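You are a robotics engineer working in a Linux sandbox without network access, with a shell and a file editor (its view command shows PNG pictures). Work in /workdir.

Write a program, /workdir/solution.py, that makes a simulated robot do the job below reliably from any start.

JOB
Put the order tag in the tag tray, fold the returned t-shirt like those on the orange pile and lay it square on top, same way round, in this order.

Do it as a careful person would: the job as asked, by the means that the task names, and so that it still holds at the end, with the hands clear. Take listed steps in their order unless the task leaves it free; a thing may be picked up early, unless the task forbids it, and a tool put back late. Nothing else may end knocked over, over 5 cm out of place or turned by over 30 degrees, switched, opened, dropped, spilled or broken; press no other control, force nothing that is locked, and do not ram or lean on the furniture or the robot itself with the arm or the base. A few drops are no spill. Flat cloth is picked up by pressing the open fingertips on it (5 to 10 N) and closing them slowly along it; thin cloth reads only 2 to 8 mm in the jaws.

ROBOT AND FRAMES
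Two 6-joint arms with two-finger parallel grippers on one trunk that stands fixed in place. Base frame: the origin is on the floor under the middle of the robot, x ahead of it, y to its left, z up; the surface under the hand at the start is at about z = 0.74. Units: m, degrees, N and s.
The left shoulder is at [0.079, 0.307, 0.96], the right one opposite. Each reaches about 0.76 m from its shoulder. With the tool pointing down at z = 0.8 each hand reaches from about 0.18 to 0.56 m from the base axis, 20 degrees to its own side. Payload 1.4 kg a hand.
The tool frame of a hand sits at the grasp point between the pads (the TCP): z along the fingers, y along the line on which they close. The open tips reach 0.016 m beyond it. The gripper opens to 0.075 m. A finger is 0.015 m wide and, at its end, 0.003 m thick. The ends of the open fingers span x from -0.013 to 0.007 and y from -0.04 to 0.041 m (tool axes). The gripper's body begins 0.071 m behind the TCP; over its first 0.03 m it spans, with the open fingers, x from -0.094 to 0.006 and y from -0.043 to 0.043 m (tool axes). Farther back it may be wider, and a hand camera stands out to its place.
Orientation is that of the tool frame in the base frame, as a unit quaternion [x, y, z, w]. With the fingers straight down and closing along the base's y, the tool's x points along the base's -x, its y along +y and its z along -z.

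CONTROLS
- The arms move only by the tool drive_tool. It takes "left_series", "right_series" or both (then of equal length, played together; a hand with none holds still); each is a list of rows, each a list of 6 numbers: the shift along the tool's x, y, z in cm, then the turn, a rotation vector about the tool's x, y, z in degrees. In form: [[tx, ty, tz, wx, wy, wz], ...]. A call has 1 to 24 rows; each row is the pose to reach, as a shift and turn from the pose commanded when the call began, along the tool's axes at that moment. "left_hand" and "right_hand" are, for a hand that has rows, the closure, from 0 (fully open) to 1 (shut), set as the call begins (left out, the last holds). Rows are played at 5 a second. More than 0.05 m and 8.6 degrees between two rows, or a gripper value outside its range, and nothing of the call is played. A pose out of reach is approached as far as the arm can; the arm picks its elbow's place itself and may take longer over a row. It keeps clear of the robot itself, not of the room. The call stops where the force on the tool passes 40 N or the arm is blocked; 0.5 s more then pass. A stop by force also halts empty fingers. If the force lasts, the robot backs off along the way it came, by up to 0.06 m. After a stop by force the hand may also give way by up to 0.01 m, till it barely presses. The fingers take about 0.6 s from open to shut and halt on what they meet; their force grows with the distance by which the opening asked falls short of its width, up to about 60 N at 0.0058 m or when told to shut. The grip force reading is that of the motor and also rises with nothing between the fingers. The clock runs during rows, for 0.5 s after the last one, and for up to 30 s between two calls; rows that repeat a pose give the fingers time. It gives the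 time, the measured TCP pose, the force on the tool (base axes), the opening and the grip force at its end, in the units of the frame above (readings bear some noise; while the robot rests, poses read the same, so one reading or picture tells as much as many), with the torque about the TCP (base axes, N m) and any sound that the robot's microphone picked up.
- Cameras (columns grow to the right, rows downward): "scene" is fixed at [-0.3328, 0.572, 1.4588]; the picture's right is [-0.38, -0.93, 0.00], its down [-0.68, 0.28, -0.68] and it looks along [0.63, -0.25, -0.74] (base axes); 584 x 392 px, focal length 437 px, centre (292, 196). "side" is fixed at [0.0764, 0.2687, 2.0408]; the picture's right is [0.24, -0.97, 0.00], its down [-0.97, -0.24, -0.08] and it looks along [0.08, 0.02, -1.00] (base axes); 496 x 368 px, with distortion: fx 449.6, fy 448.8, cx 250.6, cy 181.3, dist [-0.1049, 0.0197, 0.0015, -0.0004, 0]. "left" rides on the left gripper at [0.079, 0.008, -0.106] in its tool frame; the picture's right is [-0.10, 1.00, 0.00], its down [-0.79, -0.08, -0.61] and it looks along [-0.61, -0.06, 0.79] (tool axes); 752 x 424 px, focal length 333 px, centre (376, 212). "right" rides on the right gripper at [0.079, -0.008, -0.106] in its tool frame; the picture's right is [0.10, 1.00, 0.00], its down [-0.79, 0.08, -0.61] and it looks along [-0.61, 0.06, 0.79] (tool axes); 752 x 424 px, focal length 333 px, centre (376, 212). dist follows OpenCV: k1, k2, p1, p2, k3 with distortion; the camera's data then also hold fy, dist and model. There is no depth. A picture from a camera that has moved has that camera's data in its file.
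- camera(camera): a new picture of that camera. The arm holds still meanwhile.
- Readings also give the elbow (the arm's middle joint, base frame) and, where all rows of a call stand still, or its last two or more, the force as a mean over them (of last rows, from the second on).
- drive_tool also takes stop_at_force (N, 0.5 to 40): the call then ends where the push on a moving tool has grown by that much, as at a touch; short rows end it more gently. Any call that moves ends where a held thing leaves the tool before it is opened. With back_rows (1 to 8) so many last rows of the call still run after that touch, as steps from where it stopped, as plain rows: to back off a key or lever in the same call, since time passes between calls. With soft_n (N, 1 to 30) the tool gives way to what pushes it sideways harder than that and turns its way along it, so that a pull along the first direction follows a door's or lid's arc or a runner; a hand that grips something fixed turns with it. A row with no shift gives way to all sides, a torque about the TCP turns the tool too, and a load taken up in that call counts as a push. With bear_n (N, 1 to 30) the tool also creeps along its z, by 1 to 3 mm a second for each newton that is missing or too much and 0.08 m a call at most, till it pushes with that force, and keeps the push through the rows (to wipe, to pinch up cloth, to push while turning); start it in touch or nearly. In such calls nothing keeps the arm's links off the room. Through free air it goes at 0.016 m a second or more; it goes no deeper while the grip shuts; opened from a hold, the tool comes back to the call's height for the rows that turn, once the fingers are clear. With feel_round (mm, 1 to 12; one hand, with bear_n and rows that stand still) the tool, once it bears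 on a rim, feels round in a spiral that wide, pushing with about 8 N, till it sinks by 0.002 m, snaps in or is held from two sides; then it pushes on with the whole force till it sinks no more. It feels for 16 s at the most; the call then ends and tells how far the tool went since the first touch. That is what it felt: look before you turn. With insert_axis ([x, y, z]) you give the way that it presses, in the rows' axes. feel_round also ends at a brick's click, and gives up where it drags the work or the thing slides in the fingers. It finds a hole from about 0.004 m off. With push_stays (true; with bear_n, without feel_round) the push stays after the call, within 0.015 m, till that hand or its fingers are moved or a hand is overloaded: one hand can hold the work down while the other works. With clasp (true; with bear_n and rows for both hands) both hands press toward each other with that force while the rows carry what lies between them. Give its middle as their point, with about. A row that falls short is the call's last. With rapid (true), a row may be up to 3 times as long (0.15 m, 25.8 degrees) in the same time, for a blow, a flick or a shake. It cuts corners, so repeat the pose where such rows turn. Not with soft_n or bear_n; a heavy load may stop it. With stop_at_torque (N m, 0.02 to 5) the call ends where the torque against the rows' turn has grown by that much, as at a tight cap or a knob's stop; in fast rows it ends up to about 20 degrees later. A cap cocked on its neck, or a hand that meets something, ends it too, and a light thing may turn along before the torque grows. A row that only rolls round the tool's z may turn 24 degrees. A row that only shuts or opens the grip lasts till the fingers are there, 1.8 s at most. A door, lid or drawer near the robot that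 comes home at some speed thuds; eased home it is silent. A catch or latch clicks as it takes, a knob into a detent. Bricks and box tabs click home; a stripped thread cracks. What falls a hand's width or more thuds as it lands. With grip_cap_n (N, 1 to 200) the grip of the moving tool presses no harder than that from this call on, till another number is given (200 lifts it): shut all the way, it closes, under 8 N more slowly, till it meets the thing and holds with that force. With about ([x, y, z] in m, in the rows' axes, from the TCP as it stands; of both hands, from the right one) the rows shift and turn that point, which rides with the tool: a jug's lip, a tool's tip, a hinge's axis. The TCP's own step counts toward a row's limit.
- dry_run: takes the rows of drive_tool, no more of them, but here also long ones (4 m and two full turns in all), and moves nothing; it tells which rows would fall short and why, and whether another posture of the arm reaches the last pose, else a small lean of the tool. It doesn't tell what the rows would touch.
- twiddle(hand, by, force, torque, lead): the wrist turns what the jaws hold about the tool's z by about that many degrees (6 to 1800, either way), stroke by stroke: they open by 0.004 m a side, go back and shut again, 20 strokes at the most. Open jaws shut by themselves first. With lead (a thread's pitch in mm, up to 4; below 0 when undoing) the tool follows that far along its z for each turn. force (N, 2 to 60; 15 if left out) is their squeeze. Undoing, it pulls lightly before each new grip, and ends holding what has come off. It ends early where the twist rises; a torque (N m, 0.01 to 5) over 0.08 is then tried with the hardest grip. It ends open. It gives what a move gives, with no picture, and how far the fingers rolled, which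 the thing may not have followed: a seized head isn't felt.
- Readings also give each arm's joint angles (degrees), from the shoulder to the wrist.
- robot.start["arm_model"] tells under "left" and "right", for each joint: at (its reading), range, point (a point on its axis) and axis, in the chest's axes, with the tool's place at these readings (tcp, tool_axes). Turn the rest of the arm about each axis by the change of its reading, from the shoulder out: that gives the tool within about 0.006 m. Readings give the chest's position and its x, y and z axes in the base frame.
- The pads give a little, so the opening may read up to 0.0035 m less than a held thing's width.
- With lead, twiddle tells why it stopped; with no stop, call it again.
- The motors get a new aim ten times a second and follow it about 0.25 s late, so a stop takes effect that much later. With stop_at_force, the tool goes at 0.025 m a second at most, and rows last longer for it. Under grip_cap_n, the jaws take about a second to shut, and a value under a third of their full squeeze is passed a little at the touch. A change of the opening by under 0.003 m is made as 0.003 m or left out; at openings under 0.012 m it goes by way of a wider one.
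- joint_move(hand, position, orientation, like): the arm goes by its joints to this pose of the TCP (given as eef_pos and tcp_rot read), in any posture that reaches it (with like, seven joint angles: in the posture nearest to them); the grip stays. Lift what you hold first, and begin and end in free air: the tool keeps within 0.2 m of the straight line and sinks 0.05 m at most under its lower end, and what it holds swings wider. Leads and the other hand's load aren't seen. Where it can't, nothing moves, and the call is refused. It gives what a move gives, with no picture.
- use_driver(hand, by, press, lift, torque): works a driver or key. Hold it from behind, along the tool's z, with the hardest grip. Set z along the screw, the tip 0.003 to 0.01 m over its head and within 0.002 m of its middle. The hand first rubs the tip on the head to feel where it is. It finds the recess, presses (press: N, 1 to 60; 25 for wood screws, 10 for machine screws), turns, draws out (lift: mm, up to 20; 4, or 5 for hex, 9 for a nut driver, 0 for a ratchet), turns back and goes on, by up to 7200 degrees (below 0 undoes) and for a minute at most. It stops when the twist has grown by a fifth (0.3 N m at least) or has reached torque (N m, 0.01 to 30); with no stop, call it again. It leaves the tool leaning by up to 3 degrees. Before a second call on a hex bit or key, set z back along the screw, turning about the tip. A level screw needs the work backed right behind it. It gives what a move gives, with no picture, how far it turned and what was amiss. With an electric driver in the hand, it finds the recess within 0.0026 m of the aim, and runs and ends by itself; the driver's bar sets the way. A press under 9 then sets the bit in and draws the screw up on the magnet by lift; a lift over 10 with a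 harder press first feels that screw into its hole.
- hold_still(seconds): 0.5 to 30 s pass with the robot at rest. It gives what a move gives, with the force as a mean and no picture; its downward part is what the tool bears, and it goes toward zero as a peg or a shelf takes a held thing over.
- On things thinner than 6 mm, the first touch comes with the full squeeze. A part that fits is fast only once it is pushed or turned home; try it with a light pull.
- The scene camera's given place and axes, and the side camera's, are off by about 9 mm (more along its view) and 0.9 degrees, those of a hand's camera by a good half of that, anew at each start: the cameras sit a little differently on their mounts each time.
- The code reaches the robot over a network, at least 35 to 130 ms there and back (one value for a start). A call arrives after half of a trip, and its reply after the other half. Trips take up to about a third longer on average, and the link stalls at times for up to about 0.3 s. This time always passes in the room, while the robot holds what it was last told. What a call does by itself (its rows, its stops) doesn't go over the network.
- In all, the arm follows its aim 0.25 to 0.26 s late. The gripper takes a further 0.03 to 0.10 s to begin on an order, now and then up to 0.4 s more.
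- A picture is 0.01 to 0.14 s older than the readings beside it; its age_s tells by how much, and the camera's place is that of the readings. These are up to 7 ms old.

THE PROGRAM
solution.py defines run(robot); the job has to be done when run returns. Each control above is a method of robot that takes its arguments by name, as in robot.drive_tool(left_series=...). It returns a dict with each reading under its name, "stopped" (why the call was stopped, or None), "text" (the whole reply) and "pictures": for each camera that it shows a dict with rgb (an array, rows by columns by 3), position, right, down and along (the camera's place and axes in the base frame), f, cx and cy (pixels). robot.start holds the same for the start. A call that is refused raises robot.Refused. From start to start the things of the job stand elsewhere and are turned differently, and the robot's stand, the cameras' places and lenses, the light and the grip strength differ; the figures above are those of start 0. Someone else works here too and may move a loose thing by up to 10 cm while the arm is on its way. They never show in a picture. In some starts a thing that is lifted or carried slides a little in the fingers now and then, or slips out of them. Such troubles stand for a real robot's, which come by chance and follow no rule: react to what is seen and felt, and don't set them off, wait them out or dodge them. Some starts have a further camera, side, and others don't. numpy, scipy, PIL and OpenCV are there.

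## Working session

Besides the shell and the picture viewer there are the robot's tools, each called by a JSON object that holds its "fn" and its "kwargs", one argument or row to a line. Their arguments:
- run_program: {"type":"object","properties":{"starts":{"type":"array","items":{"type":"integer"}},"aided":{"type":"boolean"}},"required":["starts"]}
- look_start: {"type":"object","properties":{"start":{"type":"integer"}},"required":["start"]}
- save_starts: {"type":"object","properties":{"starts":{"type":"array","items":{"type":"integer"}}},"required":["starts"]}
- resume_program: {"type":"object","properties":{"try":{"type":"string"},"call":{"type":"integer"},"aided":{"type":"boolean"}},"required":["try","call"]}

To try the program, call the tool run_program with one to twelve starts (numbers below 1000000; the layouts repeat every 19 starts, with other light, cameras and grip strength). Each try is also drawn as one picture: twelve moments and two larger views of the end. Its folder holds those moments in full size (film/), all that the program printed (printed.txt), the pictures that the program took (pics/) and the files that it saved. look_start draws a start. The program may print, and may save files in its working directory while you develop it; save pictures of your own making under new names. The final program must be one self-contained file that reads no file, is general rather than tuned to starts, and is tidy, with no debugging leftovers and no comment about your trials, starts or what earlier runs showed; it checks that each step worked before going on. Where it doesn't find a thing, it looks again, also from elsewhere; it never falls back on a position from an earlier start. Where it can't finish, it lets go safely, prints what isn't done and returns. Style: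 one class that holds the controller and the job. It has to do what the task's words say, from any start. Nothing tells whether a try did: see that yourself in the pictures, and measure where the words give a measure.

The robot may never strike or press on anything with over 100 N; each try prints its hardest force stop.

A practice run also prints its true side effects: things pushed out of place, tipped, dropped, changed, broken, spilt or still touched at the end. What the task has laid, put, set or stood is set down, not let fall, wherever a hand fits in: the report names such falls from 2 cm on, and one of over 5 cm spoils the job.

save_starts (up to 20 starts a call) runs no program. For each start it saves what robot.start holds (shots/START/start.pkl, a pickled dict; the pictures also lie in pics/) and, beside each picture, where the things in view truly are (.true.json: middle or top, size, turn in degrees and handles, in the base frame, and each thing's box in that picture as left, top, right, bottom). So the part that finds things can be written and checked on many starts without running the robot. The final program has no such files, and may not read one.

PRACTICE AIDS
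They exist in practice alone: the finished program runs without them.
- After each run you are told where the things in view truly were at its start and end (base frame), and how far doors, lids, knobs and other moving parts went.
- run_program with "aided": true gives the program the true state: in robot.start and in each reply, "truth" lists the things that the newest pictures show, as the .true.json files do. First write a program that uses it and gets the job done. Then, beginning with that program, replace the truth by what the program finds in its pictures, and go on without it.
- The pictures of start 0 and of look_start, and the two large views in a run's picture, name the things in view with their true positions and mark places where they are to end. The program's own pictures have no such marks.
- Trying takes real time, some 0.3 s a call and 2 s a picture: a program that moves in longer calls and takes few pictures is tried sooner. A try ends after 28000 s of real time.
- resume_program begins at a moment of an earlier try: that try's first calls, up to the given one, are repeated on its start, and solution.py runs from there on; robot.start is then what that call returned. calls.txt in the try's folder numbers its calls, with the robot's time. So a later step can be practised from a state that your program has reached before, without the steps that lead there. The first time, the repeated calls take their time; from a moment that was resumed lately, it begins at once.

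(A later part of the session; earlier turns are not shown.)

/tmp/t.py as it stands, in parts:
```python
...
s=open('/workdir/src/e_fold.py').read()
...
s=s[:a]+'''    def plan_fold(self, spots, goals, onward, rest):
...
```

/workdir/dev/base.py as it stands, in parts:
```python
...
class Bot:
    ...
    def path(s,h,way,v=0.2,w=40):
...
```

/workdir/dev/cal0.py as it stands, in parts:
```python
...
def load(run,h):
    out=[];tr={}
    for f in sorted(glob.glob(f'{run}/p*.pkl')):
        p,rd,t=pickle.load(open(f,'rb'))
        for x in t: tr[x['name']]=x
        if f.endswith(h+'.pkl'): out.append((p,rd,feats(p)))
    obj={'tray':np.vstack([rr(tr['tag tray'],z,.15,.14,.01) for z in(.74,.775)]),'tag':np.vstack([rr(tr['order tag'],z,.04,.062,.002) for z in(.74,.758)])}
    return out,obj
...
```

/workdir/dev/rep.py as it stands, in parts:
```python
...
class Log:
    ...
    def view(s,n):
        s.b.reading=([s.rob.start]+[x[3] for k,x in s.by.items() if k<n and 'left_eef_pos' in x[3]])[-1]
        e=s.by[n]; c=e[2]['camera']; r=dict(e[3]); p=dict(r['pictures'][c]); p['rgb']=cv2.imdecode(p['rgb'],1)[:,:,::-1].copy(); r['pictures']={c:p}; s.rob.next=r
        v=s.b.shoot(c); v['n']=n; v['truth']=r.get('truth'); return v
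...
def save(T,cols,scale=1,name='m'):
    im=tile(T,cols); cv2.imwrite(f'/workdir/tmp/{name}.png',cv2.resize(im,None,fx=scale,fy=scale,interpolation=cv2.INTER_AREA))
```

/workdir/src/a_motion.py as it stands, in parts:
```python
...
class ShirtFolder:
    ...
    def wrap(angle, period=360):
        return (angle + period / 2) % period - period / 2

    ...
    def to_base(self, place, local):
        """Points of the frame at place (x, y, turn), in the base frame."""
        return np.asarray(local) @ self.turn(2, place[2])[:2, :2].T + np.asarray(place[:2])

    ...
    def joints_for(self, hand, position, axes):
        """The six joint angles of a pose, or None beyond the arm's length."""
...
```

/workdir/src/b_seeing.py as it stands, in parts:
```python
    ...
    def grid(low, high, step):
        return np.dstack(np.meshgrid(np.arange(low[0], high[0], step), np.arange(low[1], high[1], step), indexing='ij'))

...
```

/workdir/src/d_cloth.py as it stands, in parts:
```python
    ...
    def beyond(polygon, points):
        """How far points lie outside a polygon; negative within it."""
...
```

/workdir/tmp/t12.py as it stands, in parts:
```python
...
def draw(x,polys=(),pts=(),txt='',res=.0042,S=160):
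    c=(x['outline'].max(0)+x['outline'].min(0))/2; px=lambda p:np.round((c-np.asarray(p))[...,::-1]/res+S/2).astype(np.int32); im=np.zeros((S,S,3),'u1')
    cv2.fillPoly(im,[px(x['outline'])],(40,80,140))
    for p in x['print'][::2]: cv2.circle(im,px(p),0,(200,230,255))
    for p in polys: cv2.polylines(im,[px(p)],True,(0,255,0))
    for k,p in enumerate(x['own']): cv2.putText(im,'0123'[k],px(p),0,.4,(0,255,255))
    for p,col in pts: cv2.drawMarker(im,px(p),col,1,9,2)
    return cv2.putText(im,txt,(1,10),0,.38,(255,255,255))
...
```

View /workdir/tmp/m.png

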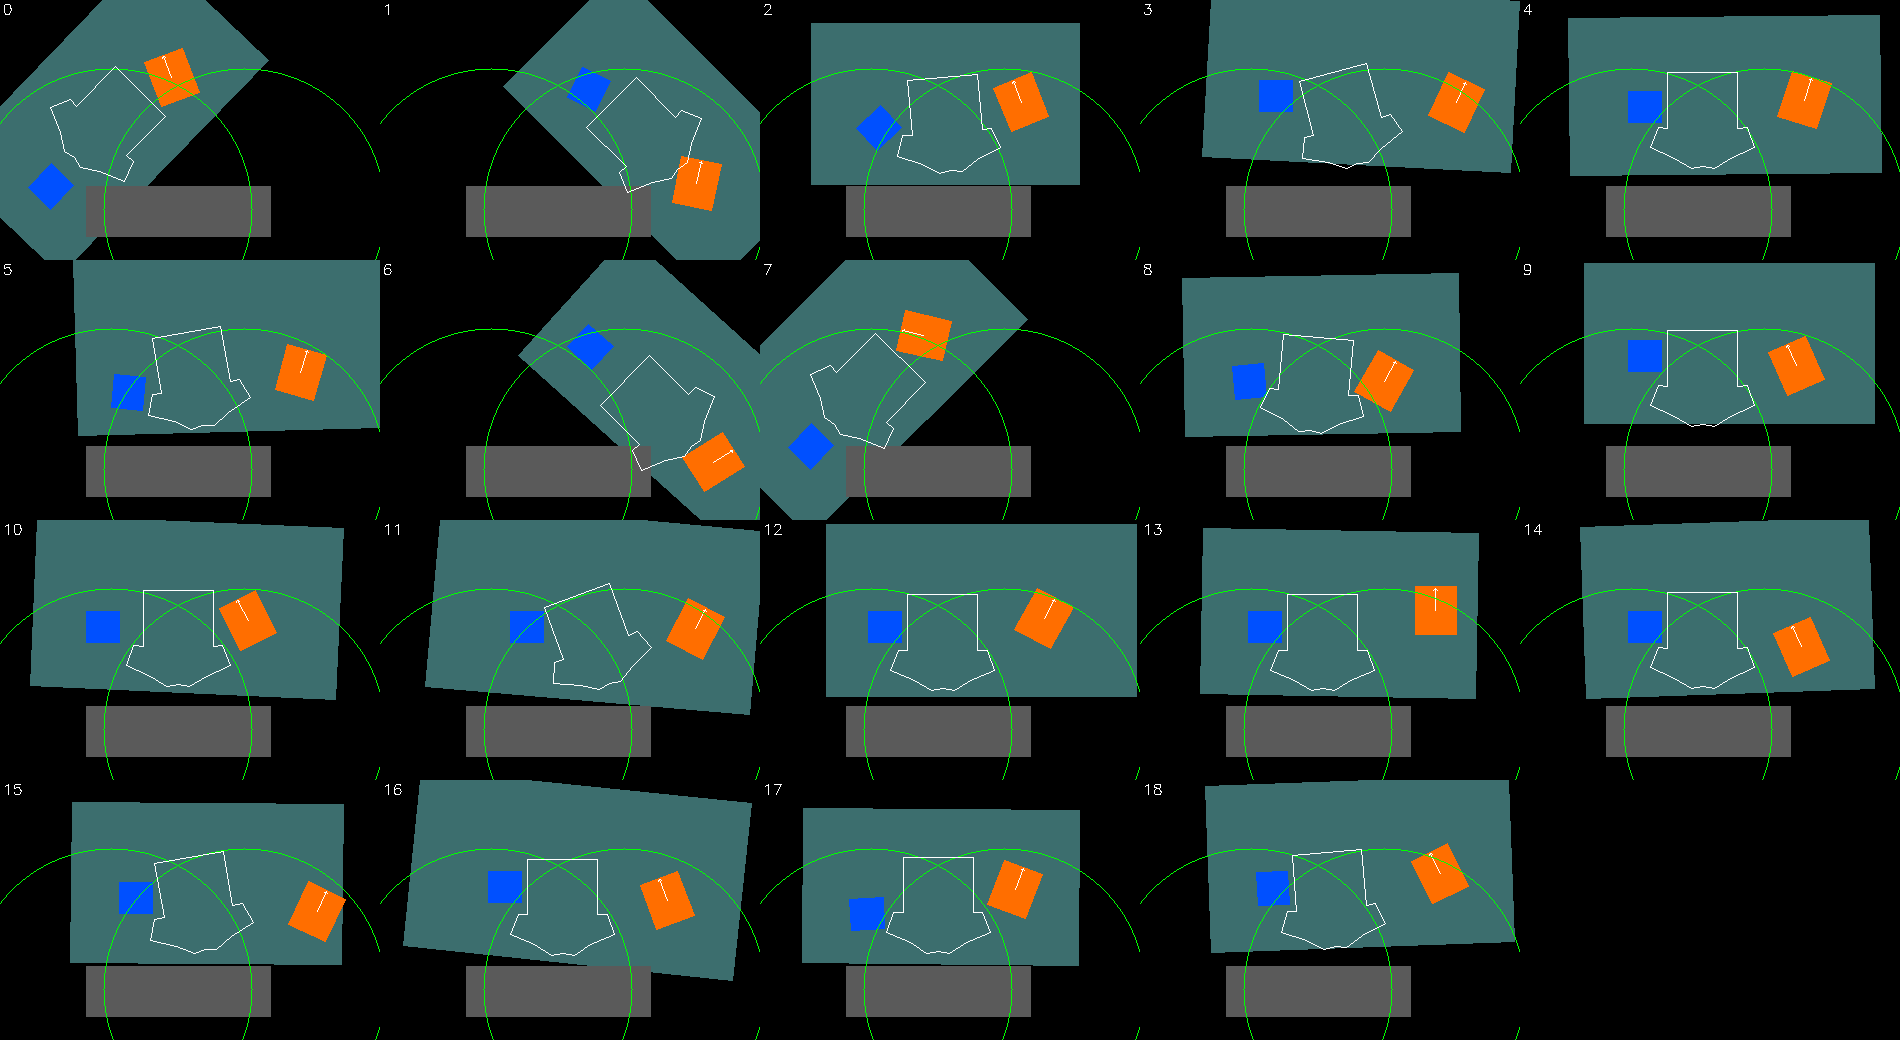

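```bash
cd /workdir/dev; export OMP_NUM_THREADS=1; cat > ../tmp/t14.py <<'E'
import sys; sys.path.insert(0,'/workdir/tmp')
from t12 import *
# where is the print in the shirt's frame?
for x in U:
    a=len(x['print'])*M.CELL**2
    if a>0.0008 and x['open']>0.78:
        o=x['own']; mid=(o[0]+o[1])/2; p=np.median(x['print'],0); d=o[1]-o[0]; d/=np.linalg.norm(d)
        print(x['name'],round(a,4),'hem',round(np.linalg.norm(o[0]-o[1]),3),'along %.3f across %.3f'%(abs(np.cross(d,p-mid)),d@(p-mid)),'area %.3f'%x['sh']['area'])
print(sorted(round(len(x['print'])*M.CELL**2*1e4) for x in U))
E
python ../tmp/t14.py 2>&1 | grep -v Deprec | cut -c1-400
```

```text
  print(x['name'],round(a,4),'hem',round(np.linalg.norm(o[0]-o[1]),3),'along %.3f across %.3f'%(abs(np.cross(d,p-mid)),d@(p-mid)),'area %.3f'%x['sh']['area'])
013_1#203 0.0035 hem 0.306 along 0.262 across -0.017 area 0.119
013_2#194 0.0036 hem 0.29 along 0.186 across 0.042 area 0.124
021_14#43 0.0037 hem 0.29 along 0.267 across -0.013 area 0.140
021_14#65 0.0032 hem 0.153 along 0.258 across -0.081 area 0.120
022_14#43 0.0036 hem 0.293 along 0.268 across -0.009 area 0.139
024_14#46 0.0036 hem 0.272 along 0.261 across -0.019 area 0.136
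032_10#156 0.0038 hem 0.083 along 0.194 across 0.049 area 0.123
032_10#327 0.0037 hem 0.111 along 0.207 across 0.032 area 0.127
032_11#189 0.0035 hem 0.294 along 0.254 across -0.017 area 0.134
032_12#193 0.0035 hem 0.254 along 0.248 across 0.020 area 0.125
032_12#226 0.0033 hem 0.297 along 0.256 across -0.002 area 0.133
032_12#351 0.0033 hem 0.298 along 0.236 across -0.016 area 0.123
032_5#177 0.0035 hem 0.274 along 0.255 across 0.010 area 0.136
032_8#249 0.0038 hem 0.216 along 0.242 across 0.055 area 0.136
032_9#159 0.003 hem 0.299 along 0.250 across -0.022 area 0.133
032_9#344 0.0028 hem 0.271 along 0.244 across -0.000 area 0.134
[0, 0, 0, 0, 0, 0, 0, 0, 0, 0, 0, 0, 0, 0, 0, 0, 0, 0, 0, 0, 0, 0, 0, 0, 0, 0, 0, 0, 0, 0, 0, 0, 0, 0, 0, 0, 0, 0, 0, 0, 0, 0, 0, 1, 1, 2, 2, 4, 11, 16, 17, 17, 18, 19, 24, 26, 28, 30, 31, 32, 32, 33, 33, 33, 33, 34, 34, 35, 35, 35, 35, 36, 36, 36, 36, 37, 37, 38, 38]
```

```bash
cd /workdir/dev; export OMP_NUM_THREADS=1; cat > ../tmp/t15.py <<'E'
import sys; sys.path.insert(0,'/workdir/tmp')
from t12 import *
import functools
CELL=M.CELL
BODY=np.array([[0,.155],[.36,.155],[.42,.07],[.42,-.07],[.36,-.155],[0,-.155]])
step=4*CELL; centre=np.array([.21,0]); G=b.grid((-0.4,-0.4),(0.405,0.405),step)+centre
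def kern(EDGE=1.0,OUT=2.0,SL=0.6,TOP=0.7):
    body=b.beyond(BODY,G)/step; whole=np.minimum(b.beyond(M.SHIRT,G)/step,body)
    k=np.where(whole<0,np.where(body<0,np.where(G[...,0]<.25,1,TOP),SL),np.maximum(-OUT,0.5-whole*OUT/2.5))
    k=k+EDGE*(-body*np.exp(-body**2/4))*(G[...,0]<0.18)
    return k.astype(np.float32)
def recog(sh,K):
    cloth=cv2.resize(sh['mask'].astype(np.float32),None,fx=.25,fy=.25,interpolation=cv2.INTER_AREA); spots=sh['grid'][0,0]+step*(b.grid((0,0),cloth.shape,1)+.375)
    pr=sh['print']; sun=np.median(pr,0) if len(pr)*CELL**2>0.0014 else None; R=[]
    for turn in range(0,360,6):
        t=cv2.warpAffine(K,cv2.getRotationMatrix2D((40,40),float(turn),1),K.shape,borderMode=cv2.BORDER_REPLICATE)
        sc=cv2.filter2D(cloth,-1,t,borderType=cv2.BORDER_CONSTANT)
        if sun is not None: sc=sc+150/(1+((spots+b.to_base((0,0,turn),(0.258-centre[0],0))-sun)**2).sum(-1)/.03**2)
        i=np.unravel_index(sc.argmax(),sc.shape); R.append((sc[i],np.array([*b.to_base((*spots[i],turn),-centre),turn])))
    best=max(R,key=lambda r:r[0]); second=max(r[0] for r in R if abs(b.wrap(r[1][2]-best[1][2]))>50)
    return best[1],best[0],second
if __name__=='__main__':
    K=kern(*map(float,sys.argv[1:])); T=[]; good=0
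    for x in U:
        sh=x['sh']; p,s1,s2=recog(sh,K); hem=b.to_base(p,[(0,.155),(0,-.155)]); e=min(np.linalg.norm(hem-x['own'][o],axis=1).max() for o in([0,1],[1,0]))
        good+=e<.06; T.append((s1,draw(x,[b.to_base(p,M.SHIRT)],txt=f"{x['name'][1:9]} {s1:.0f} {s1-s2:.0f} {'ok' if e<.06 else 'X'}")))
    T.sort(key=lambda t:-t[0]); print(len(T),good); save([t[1] for t in T],12)
E
time python ../tmp/t15.py 2 2 0.6 0.7
```

```text
79 49
real	0m7.772s
user	0m7.414s
sys	0m0.368s
```

View /workdir/tmp/m.png

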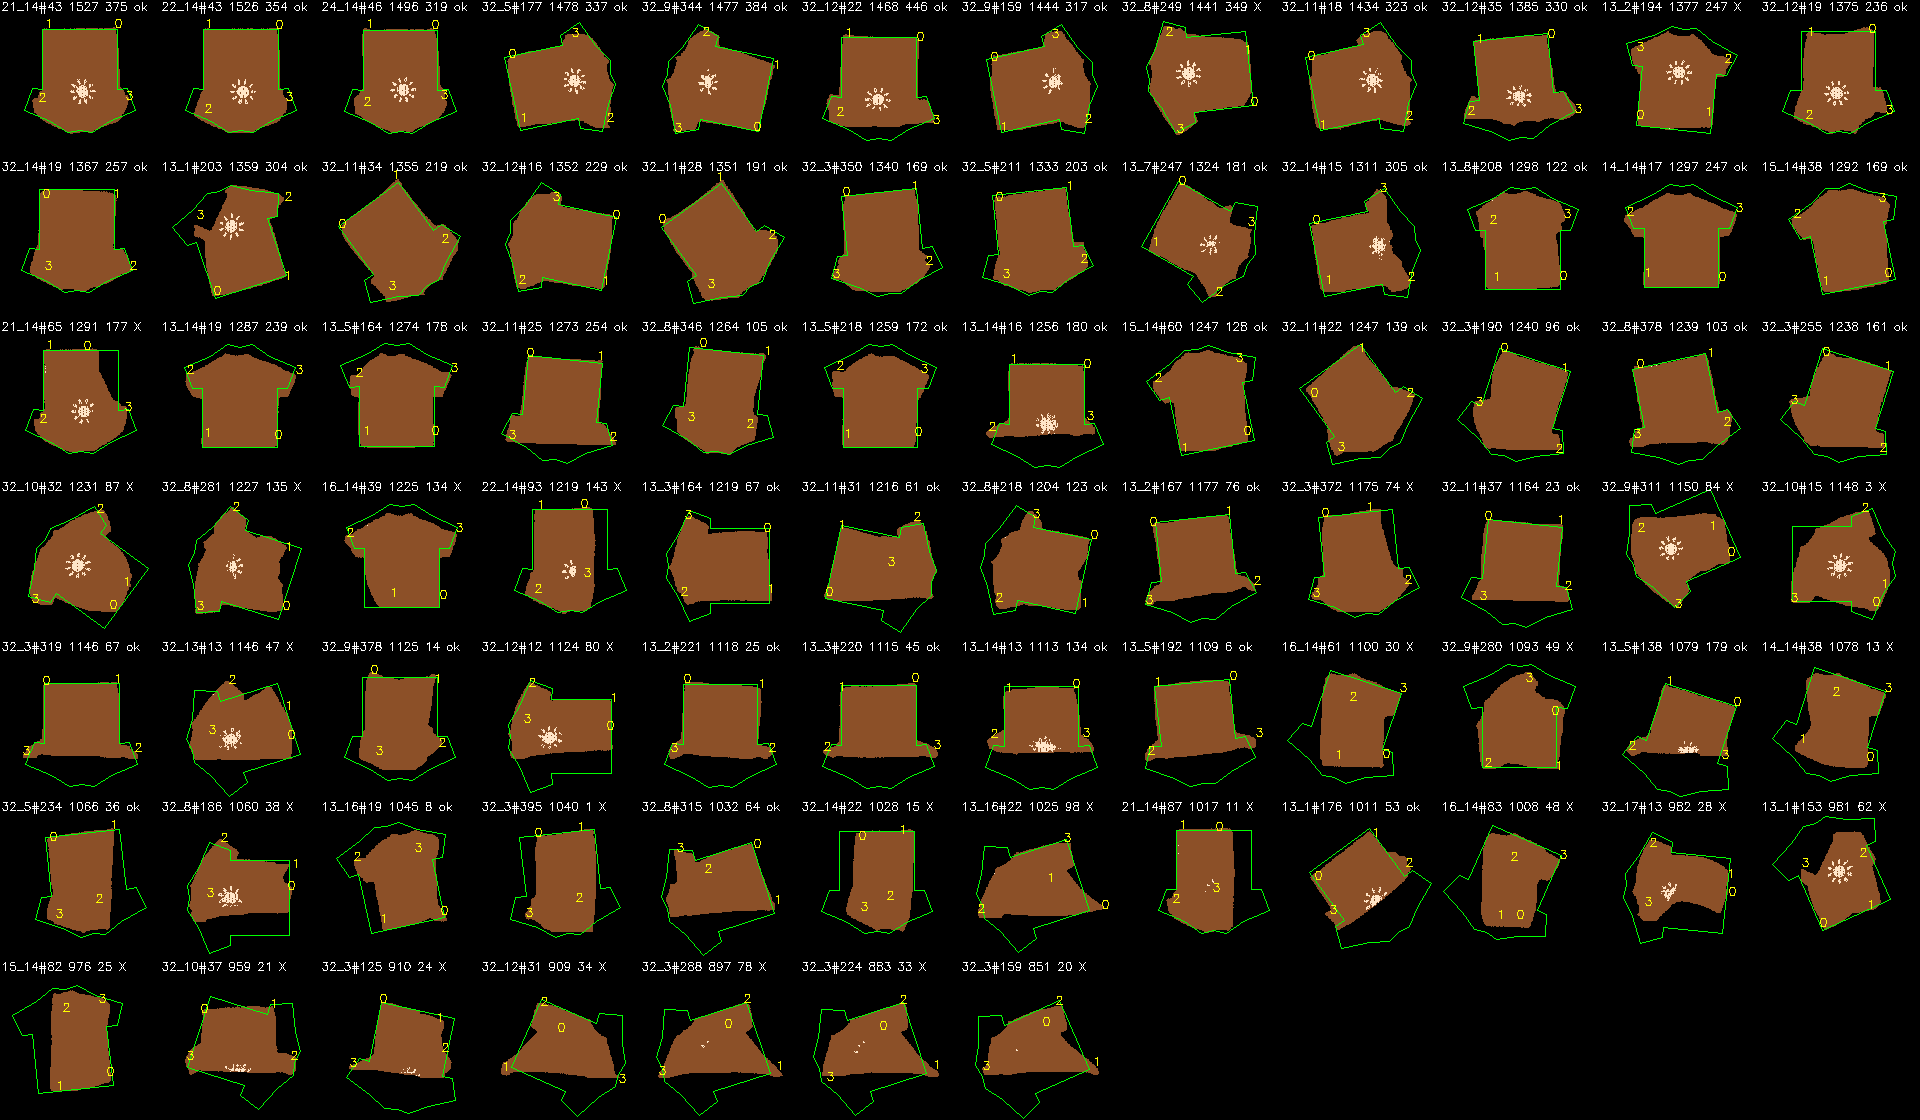

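```bash
cd /workdir; sed -n '/PACKET/,$p' runs/032_start14/trace.txt | cut -c1-330 | head -60; grep -h STOP runs/032_start*/trace.txt | cut -d' ' -f3- | cut -c1-220 | sort | uniq -c | sort -rn | head -30
```

```text
[282] t=431/1246 PACKET [ 0.606 -0.008 -7.121  0.201  0.213]
[282] t=431/1246 print [  0.622  -0.03  -10.922]
[286] t=435/1250 pile guess [ 0.416 -0.462 21.145] seen [ 0.415 -0.459 25.174] [ 0.431 -0.463 24.   ] [[1.0, -12.0, 1.0], [8.0, -4.0, -2.0]]
[311] t=462/1298 drag right [ 0.415 -0.459  0.813] [ 0.34  -0.16   0.813] tilt [0, 0, 0, 0, 0] [2, 2, 9, 14, 18, 19, 17, 19, 17, 19, 17, 13, 17, 18, 15, 16, 18, 17, 15, 18, 14]
[315] t=467/1302 pile guess [ 0.339 -0.16  -7.089] seen [ 0.334 -0.158 -5.602] [ 0.352 -0.163 -6.   ] [[2.0, -25.0, 2.0], [7.0, -22.0, -1.0]]
[334] t=489/1335 drag right [ 0.334 -0.158  0.813] [0.358 0.023 0.813] tilt [0, 0, 0, 0, 0] [3, 7, 18, 14, 12, 14, 16, 13, 14, 13, 14, 14, 15, 15, 28]
[339] t=496/1341 pile guess [ 0.359  0.022 -7.12 ] seen [  0.355   0.026 -11.749] [  0.373   0.019 -14.   ] [[2.0, -30.0, 3.0], [7.0, -24.0, 0.0]]
[348] t=507/1350 pile guess [  0.355   0.026 -11.749] seen [  0.355   0.026 -12.572] [  0.373   0.019 -14.   ] [[2.0, -30.0, 3.0], [7.0, -24.0, 0.0]]
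[357] t=526/1408 pinch left [0.524 0.091] shift [1. 4.] miss [ 4. -3. -2.] tilt 20 w 0.004
[357] t=526/1408 pinch right [ 0.502 -0.084] shift [ 0. -3.] miss [ 4. -1.  1.] tilt 4 w 0.006
[366] t=544/1477 JUDGE corners [[-117, -102], [90, -89], [58, 109], [-119, 97]] neck [82, -2] own [[48, 26], [54, -29], [-45, 25], [-23, 33]] z [11, 4, 5, 5, 5] top 0.039
[366] t=544/1477 [  0.37    0.019 -14.   ] [[5.0, -30.0, 3.0], [10.0, -23.0, 0.0]]
[375] t=558/1535 pile guess [  0.357  -0.054 -13.545] seen [  0.344  -0.041 -10.335] [  0.371  -0.038 -12.   ] [[5.0, -28.0, 3.0], [9.0, -23.0, 2.0]]
[384] t=571/1594 pile guess [ 0.345 -0.118 -0.902] seen [ 0.349 -0.113  7.702] [ 0.379 -0.103  4.   ] [[4.0, -13.0, 4.0], [7.0, -9.0, 3.0]]
[393] t=584/1648 pile guess [ 0.36  -0.192  7.702] seen [ 0.373 -0.188 18.431] [ 0.401 -0.177 13.   ] [[3.0, -17.0, 3.0], [6.0, -12.0, 3.0]]
[402] t=597/1710 pile guess [ 0.38  -0.268 19.404] seen [ 0.392 -0.254 32.572] [ 0.42  -0.252 17.   ] [[2.0, -20.0, 3.0], [4.0, -16.0, 3.0]]
[411] t=609/1768 pile guess [ 0.356 -0.314 45.509] seen [ 0.384 -0.282 31.645] [ 0.418 -0.275 17.   ] [[1.0, -19.0, 4.0], [4.0, -16.0, 3.0]]
[421] t=626/1823 pile guess [ 0.393 -0.348 13.861] seen [ 0.413 -0.334 22.673] [ 0.44  -0.339  5.   ] [[5.0, -12.0, 3.0], [5.0, -10.0, 3.0]]
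[430] t=641/1872 pile guess [ 0.406 -0.391  1.243] seen [ 0.408 -0.383 12.012] [ 0.437 -0.392 -9.   ] [[2.0, -21.0, 4.0], [3.0, -19.0, 3.0]]
[439] t=658/1907 pile guess [ 0.421 -0.457 22.479] seen [ 0.439 -0.476 17.35 ] [ 0.46  -0.471  4.   ] [[-0.0, -5.0, 2.0], [-0.0, -2.0, 2.0]]
[440] t=661/1909 STOP stopped in row 8 (right hand): the arm was blocked; the commanded pose is now the measured one
[440] t=661/1909 SHORT right cmd [ 0.387 -0.634  0.856] read [ 0.386 -0.631  0.882] 0.566 [0.8, -1.5, 0.2]
[441] t=662/1910 STOP stopped in row 2 (right hand): the arm was blocked; the commanded pose is now the measured one
[441] t=662/1910 SHORT right cmd [ 0.387 -0.634  0.856] read [ 0.387 -0.632  0.876] 1.169 [-0.4, 1.8, -0.7]
[441] t=662/1910 Traceback (most recent call last):
  File "solution.py", line 1697, in run
    try: main(s)
         ~~~~^^^
  File "solution.py", line 1713, in main
    s.say('HOME',s.push_home(home)); snap(s); s.judge(); s.rest()
                 ~~~~~~~~~~~^^^^^^
  File "solution.py", line 1588, in push_home
    if miss(self.places['pile'][None])[0] < 0.02 or not any(
                                                        ~~~^
            map(self.push_pile, self.plan_pushes(miss, [self.box_of('tray')])[:20])):
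            ^^^^^^^^^^^^^^^^^^^^^^^^^^^^^^^^^^^^^^^^^^^^^^^^^^^^^^^^^^^^^^^^^^^^^^^^
  File "solution.py", line 1569, in push_pile
    self.travel(hand, above, 0.15, 0.0)
    ~~~~~~~~~~~^^^^^^^^^^^^^^^^^^^^^^^^
  File "solution.py", line 353, in travel
    raise RuntimeError('an arm is held up on its way')
RuntimeError: an arm is held up on its way

[441] t=662/1910 end
      2 STOP stopped in row 5 (left hand): the held thing left the tool; the commanded pose is now the measured one
      1 STOP stopped in row 8 (right hand): the arm was blocked; the commanded pose is now the measured one
      1 STOP stopped in row 4 (left hand): the held thing left the tool; the commanded pose is now the measured one
      1 STOP stopped in row 2 (right hand): the arm was blocked; the commanded pose is now the measured one
      1 STOP stopped in row 11 (left hand): the arm was blocked (arm near the other arm); the commanded pose is now the measured one
```

```bash
cd /workdir; for r in 027 028 029 030 031; do for f in runs/${r}_*/trace.txt; do echo $f; grep -E "drag|pile guess" $f | head -6 | cut -c1-300; done; done; python - <<'E'
import pickle,numpy as np
np.set_printoptions(precision=2,suppress=True,linewidth=200)
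for n in range(19):
    try: s=pickle.load(open(f'/workdir/shots/{n}/start.pkl','rb'))
    except Exception as e: print(n,'none'); continue
    print(n,{k:np.array(p['position']).round(2).tolist() for k,p in s['pictures'].items() if k not in('left','right')})
E
```

```text
runs/027_start14/trace.txt
    drag(s,h,np.array(goal,float),N,op,loc,v)
  File "solution.py", line 1549, in drag
runs/028_start14/trace.txt
runs/029_start14/trace.txt
[44] t=480/93 pile guess [ 0.417 -0.462 21.03 ] seen [ 0.419 -0.464 19.86 ] [ 0.431 -0.463 24.   ] [[1.0, -12.0, 1.0], [8.0, -4.0, -2.0]]
[61] t=499/122 drag right [ 0.419 -0.464  0.813] [ 0.385 -0.325  0.813] tilt [0, 0, 0, 0, 0] [2, 3, 11, 12, 16, 20, 17, 17, 17, 18, 17, 13, 19]
[65] t=503/125 pile guess [ 0.388 -0.325 19.86 ] seen [ 0.387 -0.329 22.418] [ 0.403 -0.329 23.   ] [[1.0, -12.0, 2.0], [8.0, -5.0, -1.0]]
[73] t=510/131 pile guess [ 0.387 -0.329 22.418] seen [ 0.389 -0.331 21.427] [ 0.403 -0.329 23.   ] [[1.0, -12.0, 2.0], [8.0, -5.0, -1.0]]
[99] t=540/166 drag right [ 0.389 -0.331  0.813] [ 0.419 -0.464  0.813] tilt [0, 0, 0, 0, 0] [1, 1, 1, 2, 5, 12, 17, 15, 15, 14, 14, 14, 15, 13, 14, 14]
[103] t=544/170 pile guess [ 0.417 -0.464 19.862] seen [ 0.411 -0.456 24.003] [ 0.425 -0.455 26.   ] [[1.0, -12.0, 1.0], [6.0, -5.0, -1.0]]
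runs/030_start14/trace.txt
[58] t=501/172 pile guess [ 0.417 -0.462 21.03 ] seen [ 0.419 -0.463 20.827] [ 0.431 -0.463 24.   ] [[1.0, -12.0, 1.0], [8.0, -4.0, -2.0]]
[74] t=519/193 drag right [ 0.419 -0.463  0.813] [ 0.385 -0.325  0.813] tilt [0, 0, 0, 0, 0] [1, 3, 10, 16, 20, 16, 18, 19, 19, 15, 16, 16]
[78] t=523/196 pile guess [ 0.386 -0.324 20.827] seen [ 0.386 -0.33  22.445] [ 0.402 -0.33  23.   ] [[2.0, -12.0, 1.0], [8.0, -4.0, -1.0]]
[86] t=530/202 pile guess [ 0.386 -0.33  22.445] seen [ 0.388 -0.331 21.248] [ 0.402 -0.33  23.   ] [[2.0, -12.0, 1.0], [8.0, -4.0, -1.0]]
[121] t=590/428 drag right [ 0.388 -0.331  0.813] [ 0.419 -0.463  0.813] tilt [0, 0, 0, 0, 0] [1, 4, 10, 15, 12, 14, 16, 15, 13, 14, 9, 9]
[125] t=594/430 pile guess [ 0.421 -0.461 20.833] seen [ 0.397 -0.403 15.683] [ 0.404 -0.35  25.   ] [[2.0, -11.0, 1.0], [8.0, -4.0, -2.0]]
runs/031_start14/trace.txt
[45] t=483/93 pile guess [ 0.417 -0.462 21.03 ] seen [ 0.417 -0.462 21.964] [ 0.431 -0.463 24.   ] [[1.0, -12.0, 1.0], [8.0, -4.0, -2.0]]
[64] t=504/117 drag right [ 0.417 -0.462  0.813] [ 0.36  -0.252  0.813] tilt [0, 0, 0, 0, 0] [1, 7, 14, 18, 15, 19, 18, 16, 17, 13, 19, 14, 18, 18, 14]
[68] t=508/120 pile guess [ 0.359 -0.251  1.417] seen [ 0.359 -0.261  5.166] [ 0.376 -0.263  5.   ] [[4.0, -14.0, 3.0], [9.0, -12.0, 1.0]]
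[88] t=530/143 drag right [ 0.359 -0.261  0.813] [ 0.354 -0.012  0.813] tilt [0, 0, 0, 0, 0] [2, 8, 15, 18, 12, 17, 14, 15, 14, 15, 16, 14, 14, 14, 16, 15]
[92] t=534/146 pile guess [ 0.35  -0.037  4.837] seen [  0.348  -0.042 -15.164] [ 0.366 -0.04  -7.   ] [[1.0, -27.0, 3.0], [6.0, -26.0, 2.0]]
[103] t=546/160 drag right [ 0.348 -0.042  0.813] [ 0.354 -0.012  0.813] tilt [0, 0, 0, 0, 0] [2, 7, 13, 16, 16, 15, 14]
0 {'scene': [-0.33, 0.57, 1.46], 'side': [0.08, 0.27, 2.04]}
1 {'scene': [1.03, -0.09, 1.45], 'side': [0.01, -0.01, 1.73]}
2 {'scene': [0.69, -0.34, 1.39], 'side': [0.28, -0.16, 2.01]}
3 {'scene': [0.46, 0.97, 2.09], 'side': [0.55, 0.14, 1.66]}
4 {'scene': [0.51, 0.51, 1.52], 'side': [0.63, -0.07, 1.61]}
5 {'scene': [0.82, 0.37, 1.43], 'side': [0.71, 0.2, 2.0]}
6 {'scene': [0.9, 0.15, 1.41], 'side': [0.57, -0.38, 1.65]}
7 {'scene': [-0.72, 0.7, 1.46], 'side': [0.29, 0.28, 1.7]}
8 {'scene': [0.65, -0.42, 1.3], 'side': [0.27, -0.05, 1.66]}
9 {'scene': [0.55, 0.89, 1.7], 'side': [0.21, -0.15, 1.64]}
10 {'scene': [0.26, 0.8, 1.35], 'side': [0.44, -0.08, 1.66]}
11 {'scene': [0.49, 0.51, 1.45], 'side': [0.51, -0.08, 1.66]}
12 {'scene': [0.68, 0.55, 1.41], 'side': [0.37, 0.27, 2.02]}
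13 {'scene': [0.75, -0.42, 1.32], 'side': [0.32, -0.18, 2.04]}
14 {'scene': [0.63, -0.3, 1.54], 'side': [0.21, -0.3, 1.98]}
15 {'scene': [0.65, -0.6, 1.79], 'side': [0.22, 0.18, 1.72]}
16 {'scene': [0.69, 0.37, 1.53], 'side': [0.26, 0.23, 2.02]}
17 {'scene': [0.75, -0.11, 1.45], 'side': [0.37, -0.05, 2.02]}
18 {'scene': [0.36, 0.59, 1.44], 'side': [0.5, 0.32, 1.99]}
```

```bash
cd /workdir/dev; export OMP_NUM_THREADS=1; python - <<'E'
from rep import *
L=Log('/workdir/runs/032_start14',-1); b=L.b
for n in (440,441):
    e=L.by[n]; print(e[3]['right_joint angles'],e[3]['stopped']); p=e[4]['right']; print(b.joints_for('right',*p), b.errors['right'][6:])
s=pickle.load(open('/workdir/shots/0/start.pkl','rb')); print([j['range'] for j in (s['arm_model']['right']['joints'] if 'joints' in s['arm_model']['right'] else [])] or s['arm_model']['right'])
E
cat ../tmp/t10.py | head -20; python ../tmp/t10.py 2>&1 | cut -c1-260 | head -30
```

```text
[-59.3, 63.6, 0.0, 40.6, 79.8, 49.8, 7.5] stopped in row 8 (right hand): the arm was blocked; the commanded pose is now the measured one
[-59.444  66.2    41.401  77.05   40.095  -7.433] [-0.311  1.122 -0.163  0.112  1.585  1.003]
[-59.3, 63.5, 0.0, 41.8, 78.1, 49.9, 7.4] stopped in row 2 (right hand): the arm was blocked; the commanded pose is now the measured one
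[-59.444  66.2    41.401  77.05   40.095  -7.433] [-0.311  1.122 -0.163  0.112  1.585  1.003]
{'at': [52.75, 34.85, 0.0, 60.5, 84.51, 90.25, 52.5], 'range': [[-148.0, 173.0], [-88.0, 118.0], [0.0, 0.0], [2.0, 175.0], [-88.0, 88.0], [2.0, 178.0], [-118.0, 118.0]], 'point': [[0.06, -0.3, -0.0409], [0.0721, -0.2841, 0.0], [0.0721, -0.2841, 0.0], [0.1634, -0.164, 0.2167], [0.3144, 0.0346, 0.2536], [0.3385, 0.0662, 0.1797], [0.3148, 0.0347, 0.1443]], 'axis': [[0.0, 0.0, 1.0], [-0.796, 0.6053, 0.0], [0.0, 0.0, 0.0], [-0.796, 0.6053, 0.0], [-0.796, 0.6053, 0.0], [-0.6053, -0.796, -0.0025], [0.005, -0.0006, -1.0]], 'slides': [False, False, False, False, False, False, False], 'tcp': [0.2714, 0.0345, 0.0131], 'tool_axes': [[-1.0, -0.0044, -0.005], [-0.0044, 1.0, -0.0006], [0.005, -0.0006, -1.0]]}
import sys; sys.path.insert(0,'/workdir/dev')
from rep import *
import re
from scipy.spatial.transform import Rotation as R
ok=[]
for d in sorted(glob.glob('/workdir/runs/032_*')):
    L=Log(d,-1); b=L.b; prev=None; rd=None
    for n,e in L.by.items():
        if e[1]=='drive_tool' and rd is not None:
            msg=' '.join(v for k,v in e[3].items() if isinstance(v,str)); k=e[2]; N=len(k.get('left_series') or k.get('right_series')); G=[]
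            for i in range(N):
                P={}
                for h in M.HANDS:
                    if h+'_series' in k:
                        last=np.array(k[h+'_series'][-1]); A=e[4][h][1]@R.from_rotvec(last[3:],degrees=True).as_matrix().T; p=e[4][h][0]-A@last[:3]/100
                        r=np.array(k[h+'_series'][i]); P[h]=(p+A@r[:3]/100,A@R.from_rotvec(r[3:],degrees=True).as_matrix())
                    else: P[h]=e[4][h]
                try: G.append(b.arms_gap(P))
                except TypeError: G.append(9)
            m=re.search(r'row (\d+)',msg)
start10 107 row 4 (row 4: the arm would meet the other arm; short by 0.017 m and 3.0 degrees)  [0.029 0.016 0.004]
start10 311 row 2 (row 2: the arm would meet the other arm; short by 0.018 m and 2.0 degrees)  [-0.005  0.006]
start10 312 row 1 (row 1: the arm would meet the other arm; short by 0.009 m and 5.0 degrees) [0.011]
start10 314 row 2 (row 2: the arm would meet the other arm; short by 0.026 m and 0.0 degrees) [-0.     0.001]
start10 387 row 1 (row 1: the arm would meet the other arm; short by 0.019 m and 3.0 degrees) [-0.042]
start10 388 row 1 (row 1: the arm can't take that pose from this posture; short by 0.0 m and 6.0 degrees) [-0.032]
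start10 389 row 1 (row 1: the arm can't take that pose from this posture; short by 0.027 m and 0.0 degrees) [-0.029]
start11 143 row 1 (row 1: the arm can't take that pose from this posture; short by 0.0 m and 3.0 degrees) [0.189]
start11 175 row 1 (row 1: the arm can't take that pose from this posture; short by 0.0 m and 5.0 degrees) [0.171]
start11 176 row 6 (row 6: the arm would meet the robot's body; short by 0.001 m and 5.0 degrees) [0.189 0.202 0.217]
start11 364 row 6 (row 6: the arm would meet the robot's body; short by 0.001 m and 6.0 degrees) [0.189 0.203 0.218]
start12 240 row 16 (row 16: the arm would meet the other arm; short by 0.021 m and 2.0 degrees) row 16 (row [-0.018 -0.048 -0.058]
start12 242 row 1 (row 1: the arm would meet the other arm; short by 0.027 m and 5.0 degrees) [-0.038]
start12 365 row 15 (row 15: the arm would meet the other arm; short by 0.014 m and 2.0 degrees) [-0.02  -0.038 -0.046]
start12 367 row 3 (row 3: the arm would meet the other arm; short by 0.013 m and 2.0 degrees) [-0.031 -0.04  -0.041]
start13 97 row 15 (row 15: the arm would meet the robot's body; short by 0.004 m and 0.0 degrees) [0.205 0.186 0.169]
start13 98 row 2 (row 2: the arm would meet the robot's body; short by 0.003 m and 0.0 degrees) [0.152 0.138]
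start13 101 row 6 (row 6: the arm would meet the robot's body; short by 0.004 m and 0.0 degrees) [0.077 0.062 0.049]
start13 104 row 1 (row 1: the arm would meet the robot's body; short by 0.006 m and 0.0 degrees) [0.023]
start13 108 row 15 (row 15: joint 4 at its end ; short by 0.011 m and 2.0 degrees) [0.094 0.108 0.123]
start13 146 stopped in row 11 (left hand): the arm was blocked (arm near the other arm) [-0.015 -0.018 -0.02 ]
start13 148 row 1 (row 1: the arm would meet the other arm; short by 0.028 m and 1.0 degrees) [-0.009]
start13 149 row 1 (row 1: the arm would meet the other arm; short by 0.027 m and 1.0 degrees) [0.02]
start13 150 row 1 (row 1: the arm would meet the other arm; short by 0.045 m and 2.0 degrees) [0.033]
start14 113 row 1 (row 1: the arm can't take that pose from this posture; short by 0.0 m and 3.0 degrees) [0.142]
start14 440 stopped in row 8 (right hand): the arm was blocked [0.699 0.736 0.745]
start14 441 stopped in row 2 (right hand): the arm was blocked [0.73  0.745]
start17 83 row 4 (row 4: joint 4 at its end ; short by 0.007 m and 2.0 degrees) [0.507 0.506 0.505]
start17 93 row 8 (row 8: joint 4 at its end ; short by 0.012 m and 3.0 degrees) [0.51  0.507 0.505]
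start17 116 row 2 (row 2: the arm would meet the other arm; short by 0.005 m and 3.0 degrees)  [-0.018 -0.051]
```

```bash
cd /workdir/dev; export OMP_NUM_THREADS=1; ls ../runs/032_start14 ../runs/032_start14/film | head -40; python - <<'E'
from rep import *
fs=sorted(glob.glob('/workdir/runs/032_start14/film/*'))
T=[cv2.imread(f) for f in fs[-2:]]; T=[cv2.resize(t,None,fx=600/t.shape[0],fy=600/t.shape[0]) for t in T]; save(T,2)
E
cat ../runs/032_start14/printed.txt | tail -12 | cut -c1-400
```

```text
../runs/032_start14:
calls.txt
film
film.png
log.pkl
pics
printed.txt
solution.py
trace.txt

../runs/032_start14/film:
00_0s.png
01_35s.png
02_66s.png
03_94s.png
04_136s.png
05_190s.png
06_240s.png
07_323s.png
08_413s.png
09_532s.png
10_592s.png
11_662s.png
```

View /workdir/tmp/m.png

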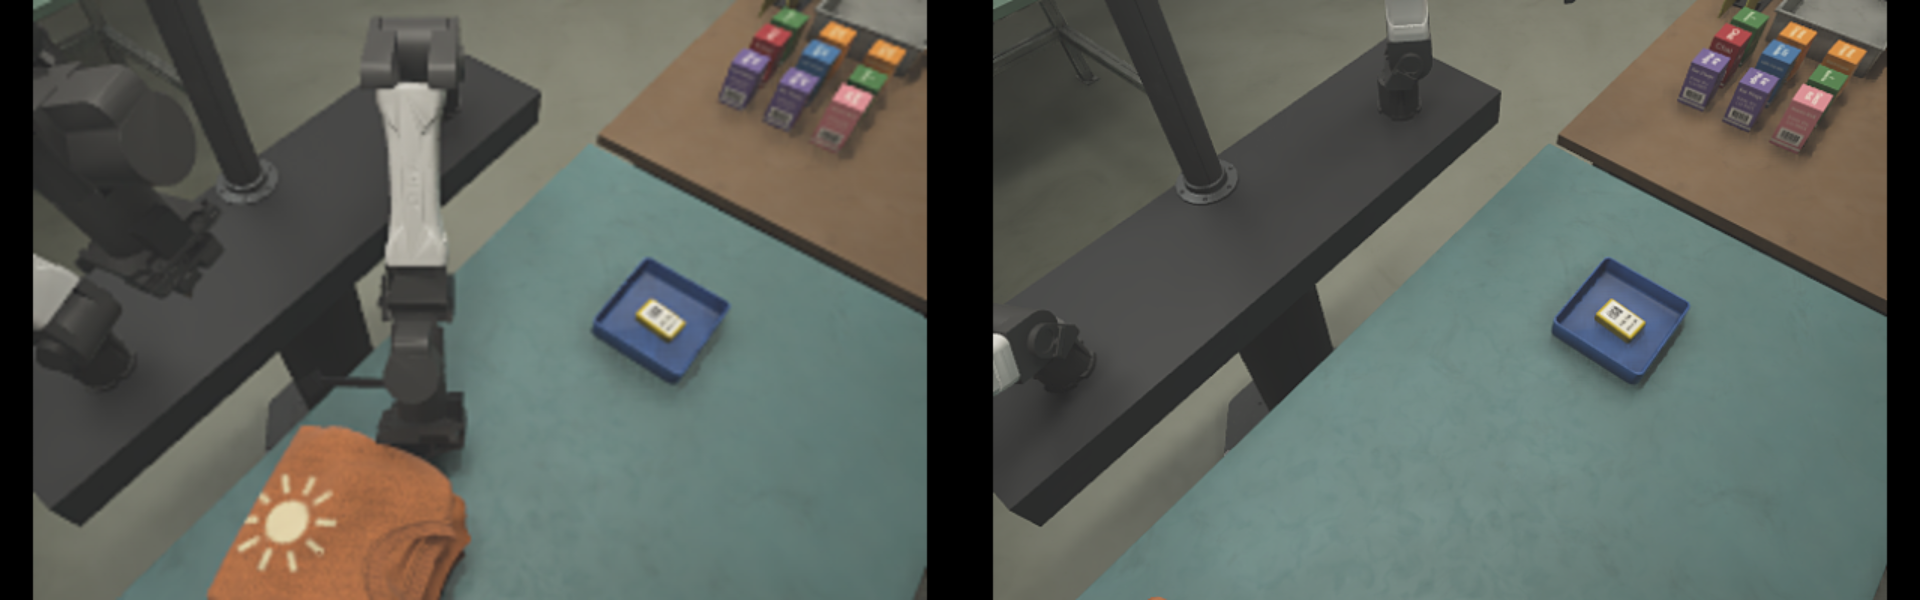

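```bash
cd /workdir/dev; export OMP_NUM_THREADS=1; python - <<'E'
from rep import *
T=[]
for d in ('14','5','3','12','11','9'):
    L=Log('/workdir/runs/032_start'+d,-1)
    ns=[n for n in L.shots if L.by[n][2]['camera']=='right'][:2]+[n for n in L.shots if L.by[n][2]['camera']=='left'][1:2]
    for n in ns:
        v=L.view(n); T.append(cv2.putText(np.ascontiguousarray(v['rgb'][:,:,::-1]),f"{d} {v['camera']} {n}",(5,25),0,.8,(255,255,255),2))
save(T,6,0.42)
E
```

```text
(no output)
```

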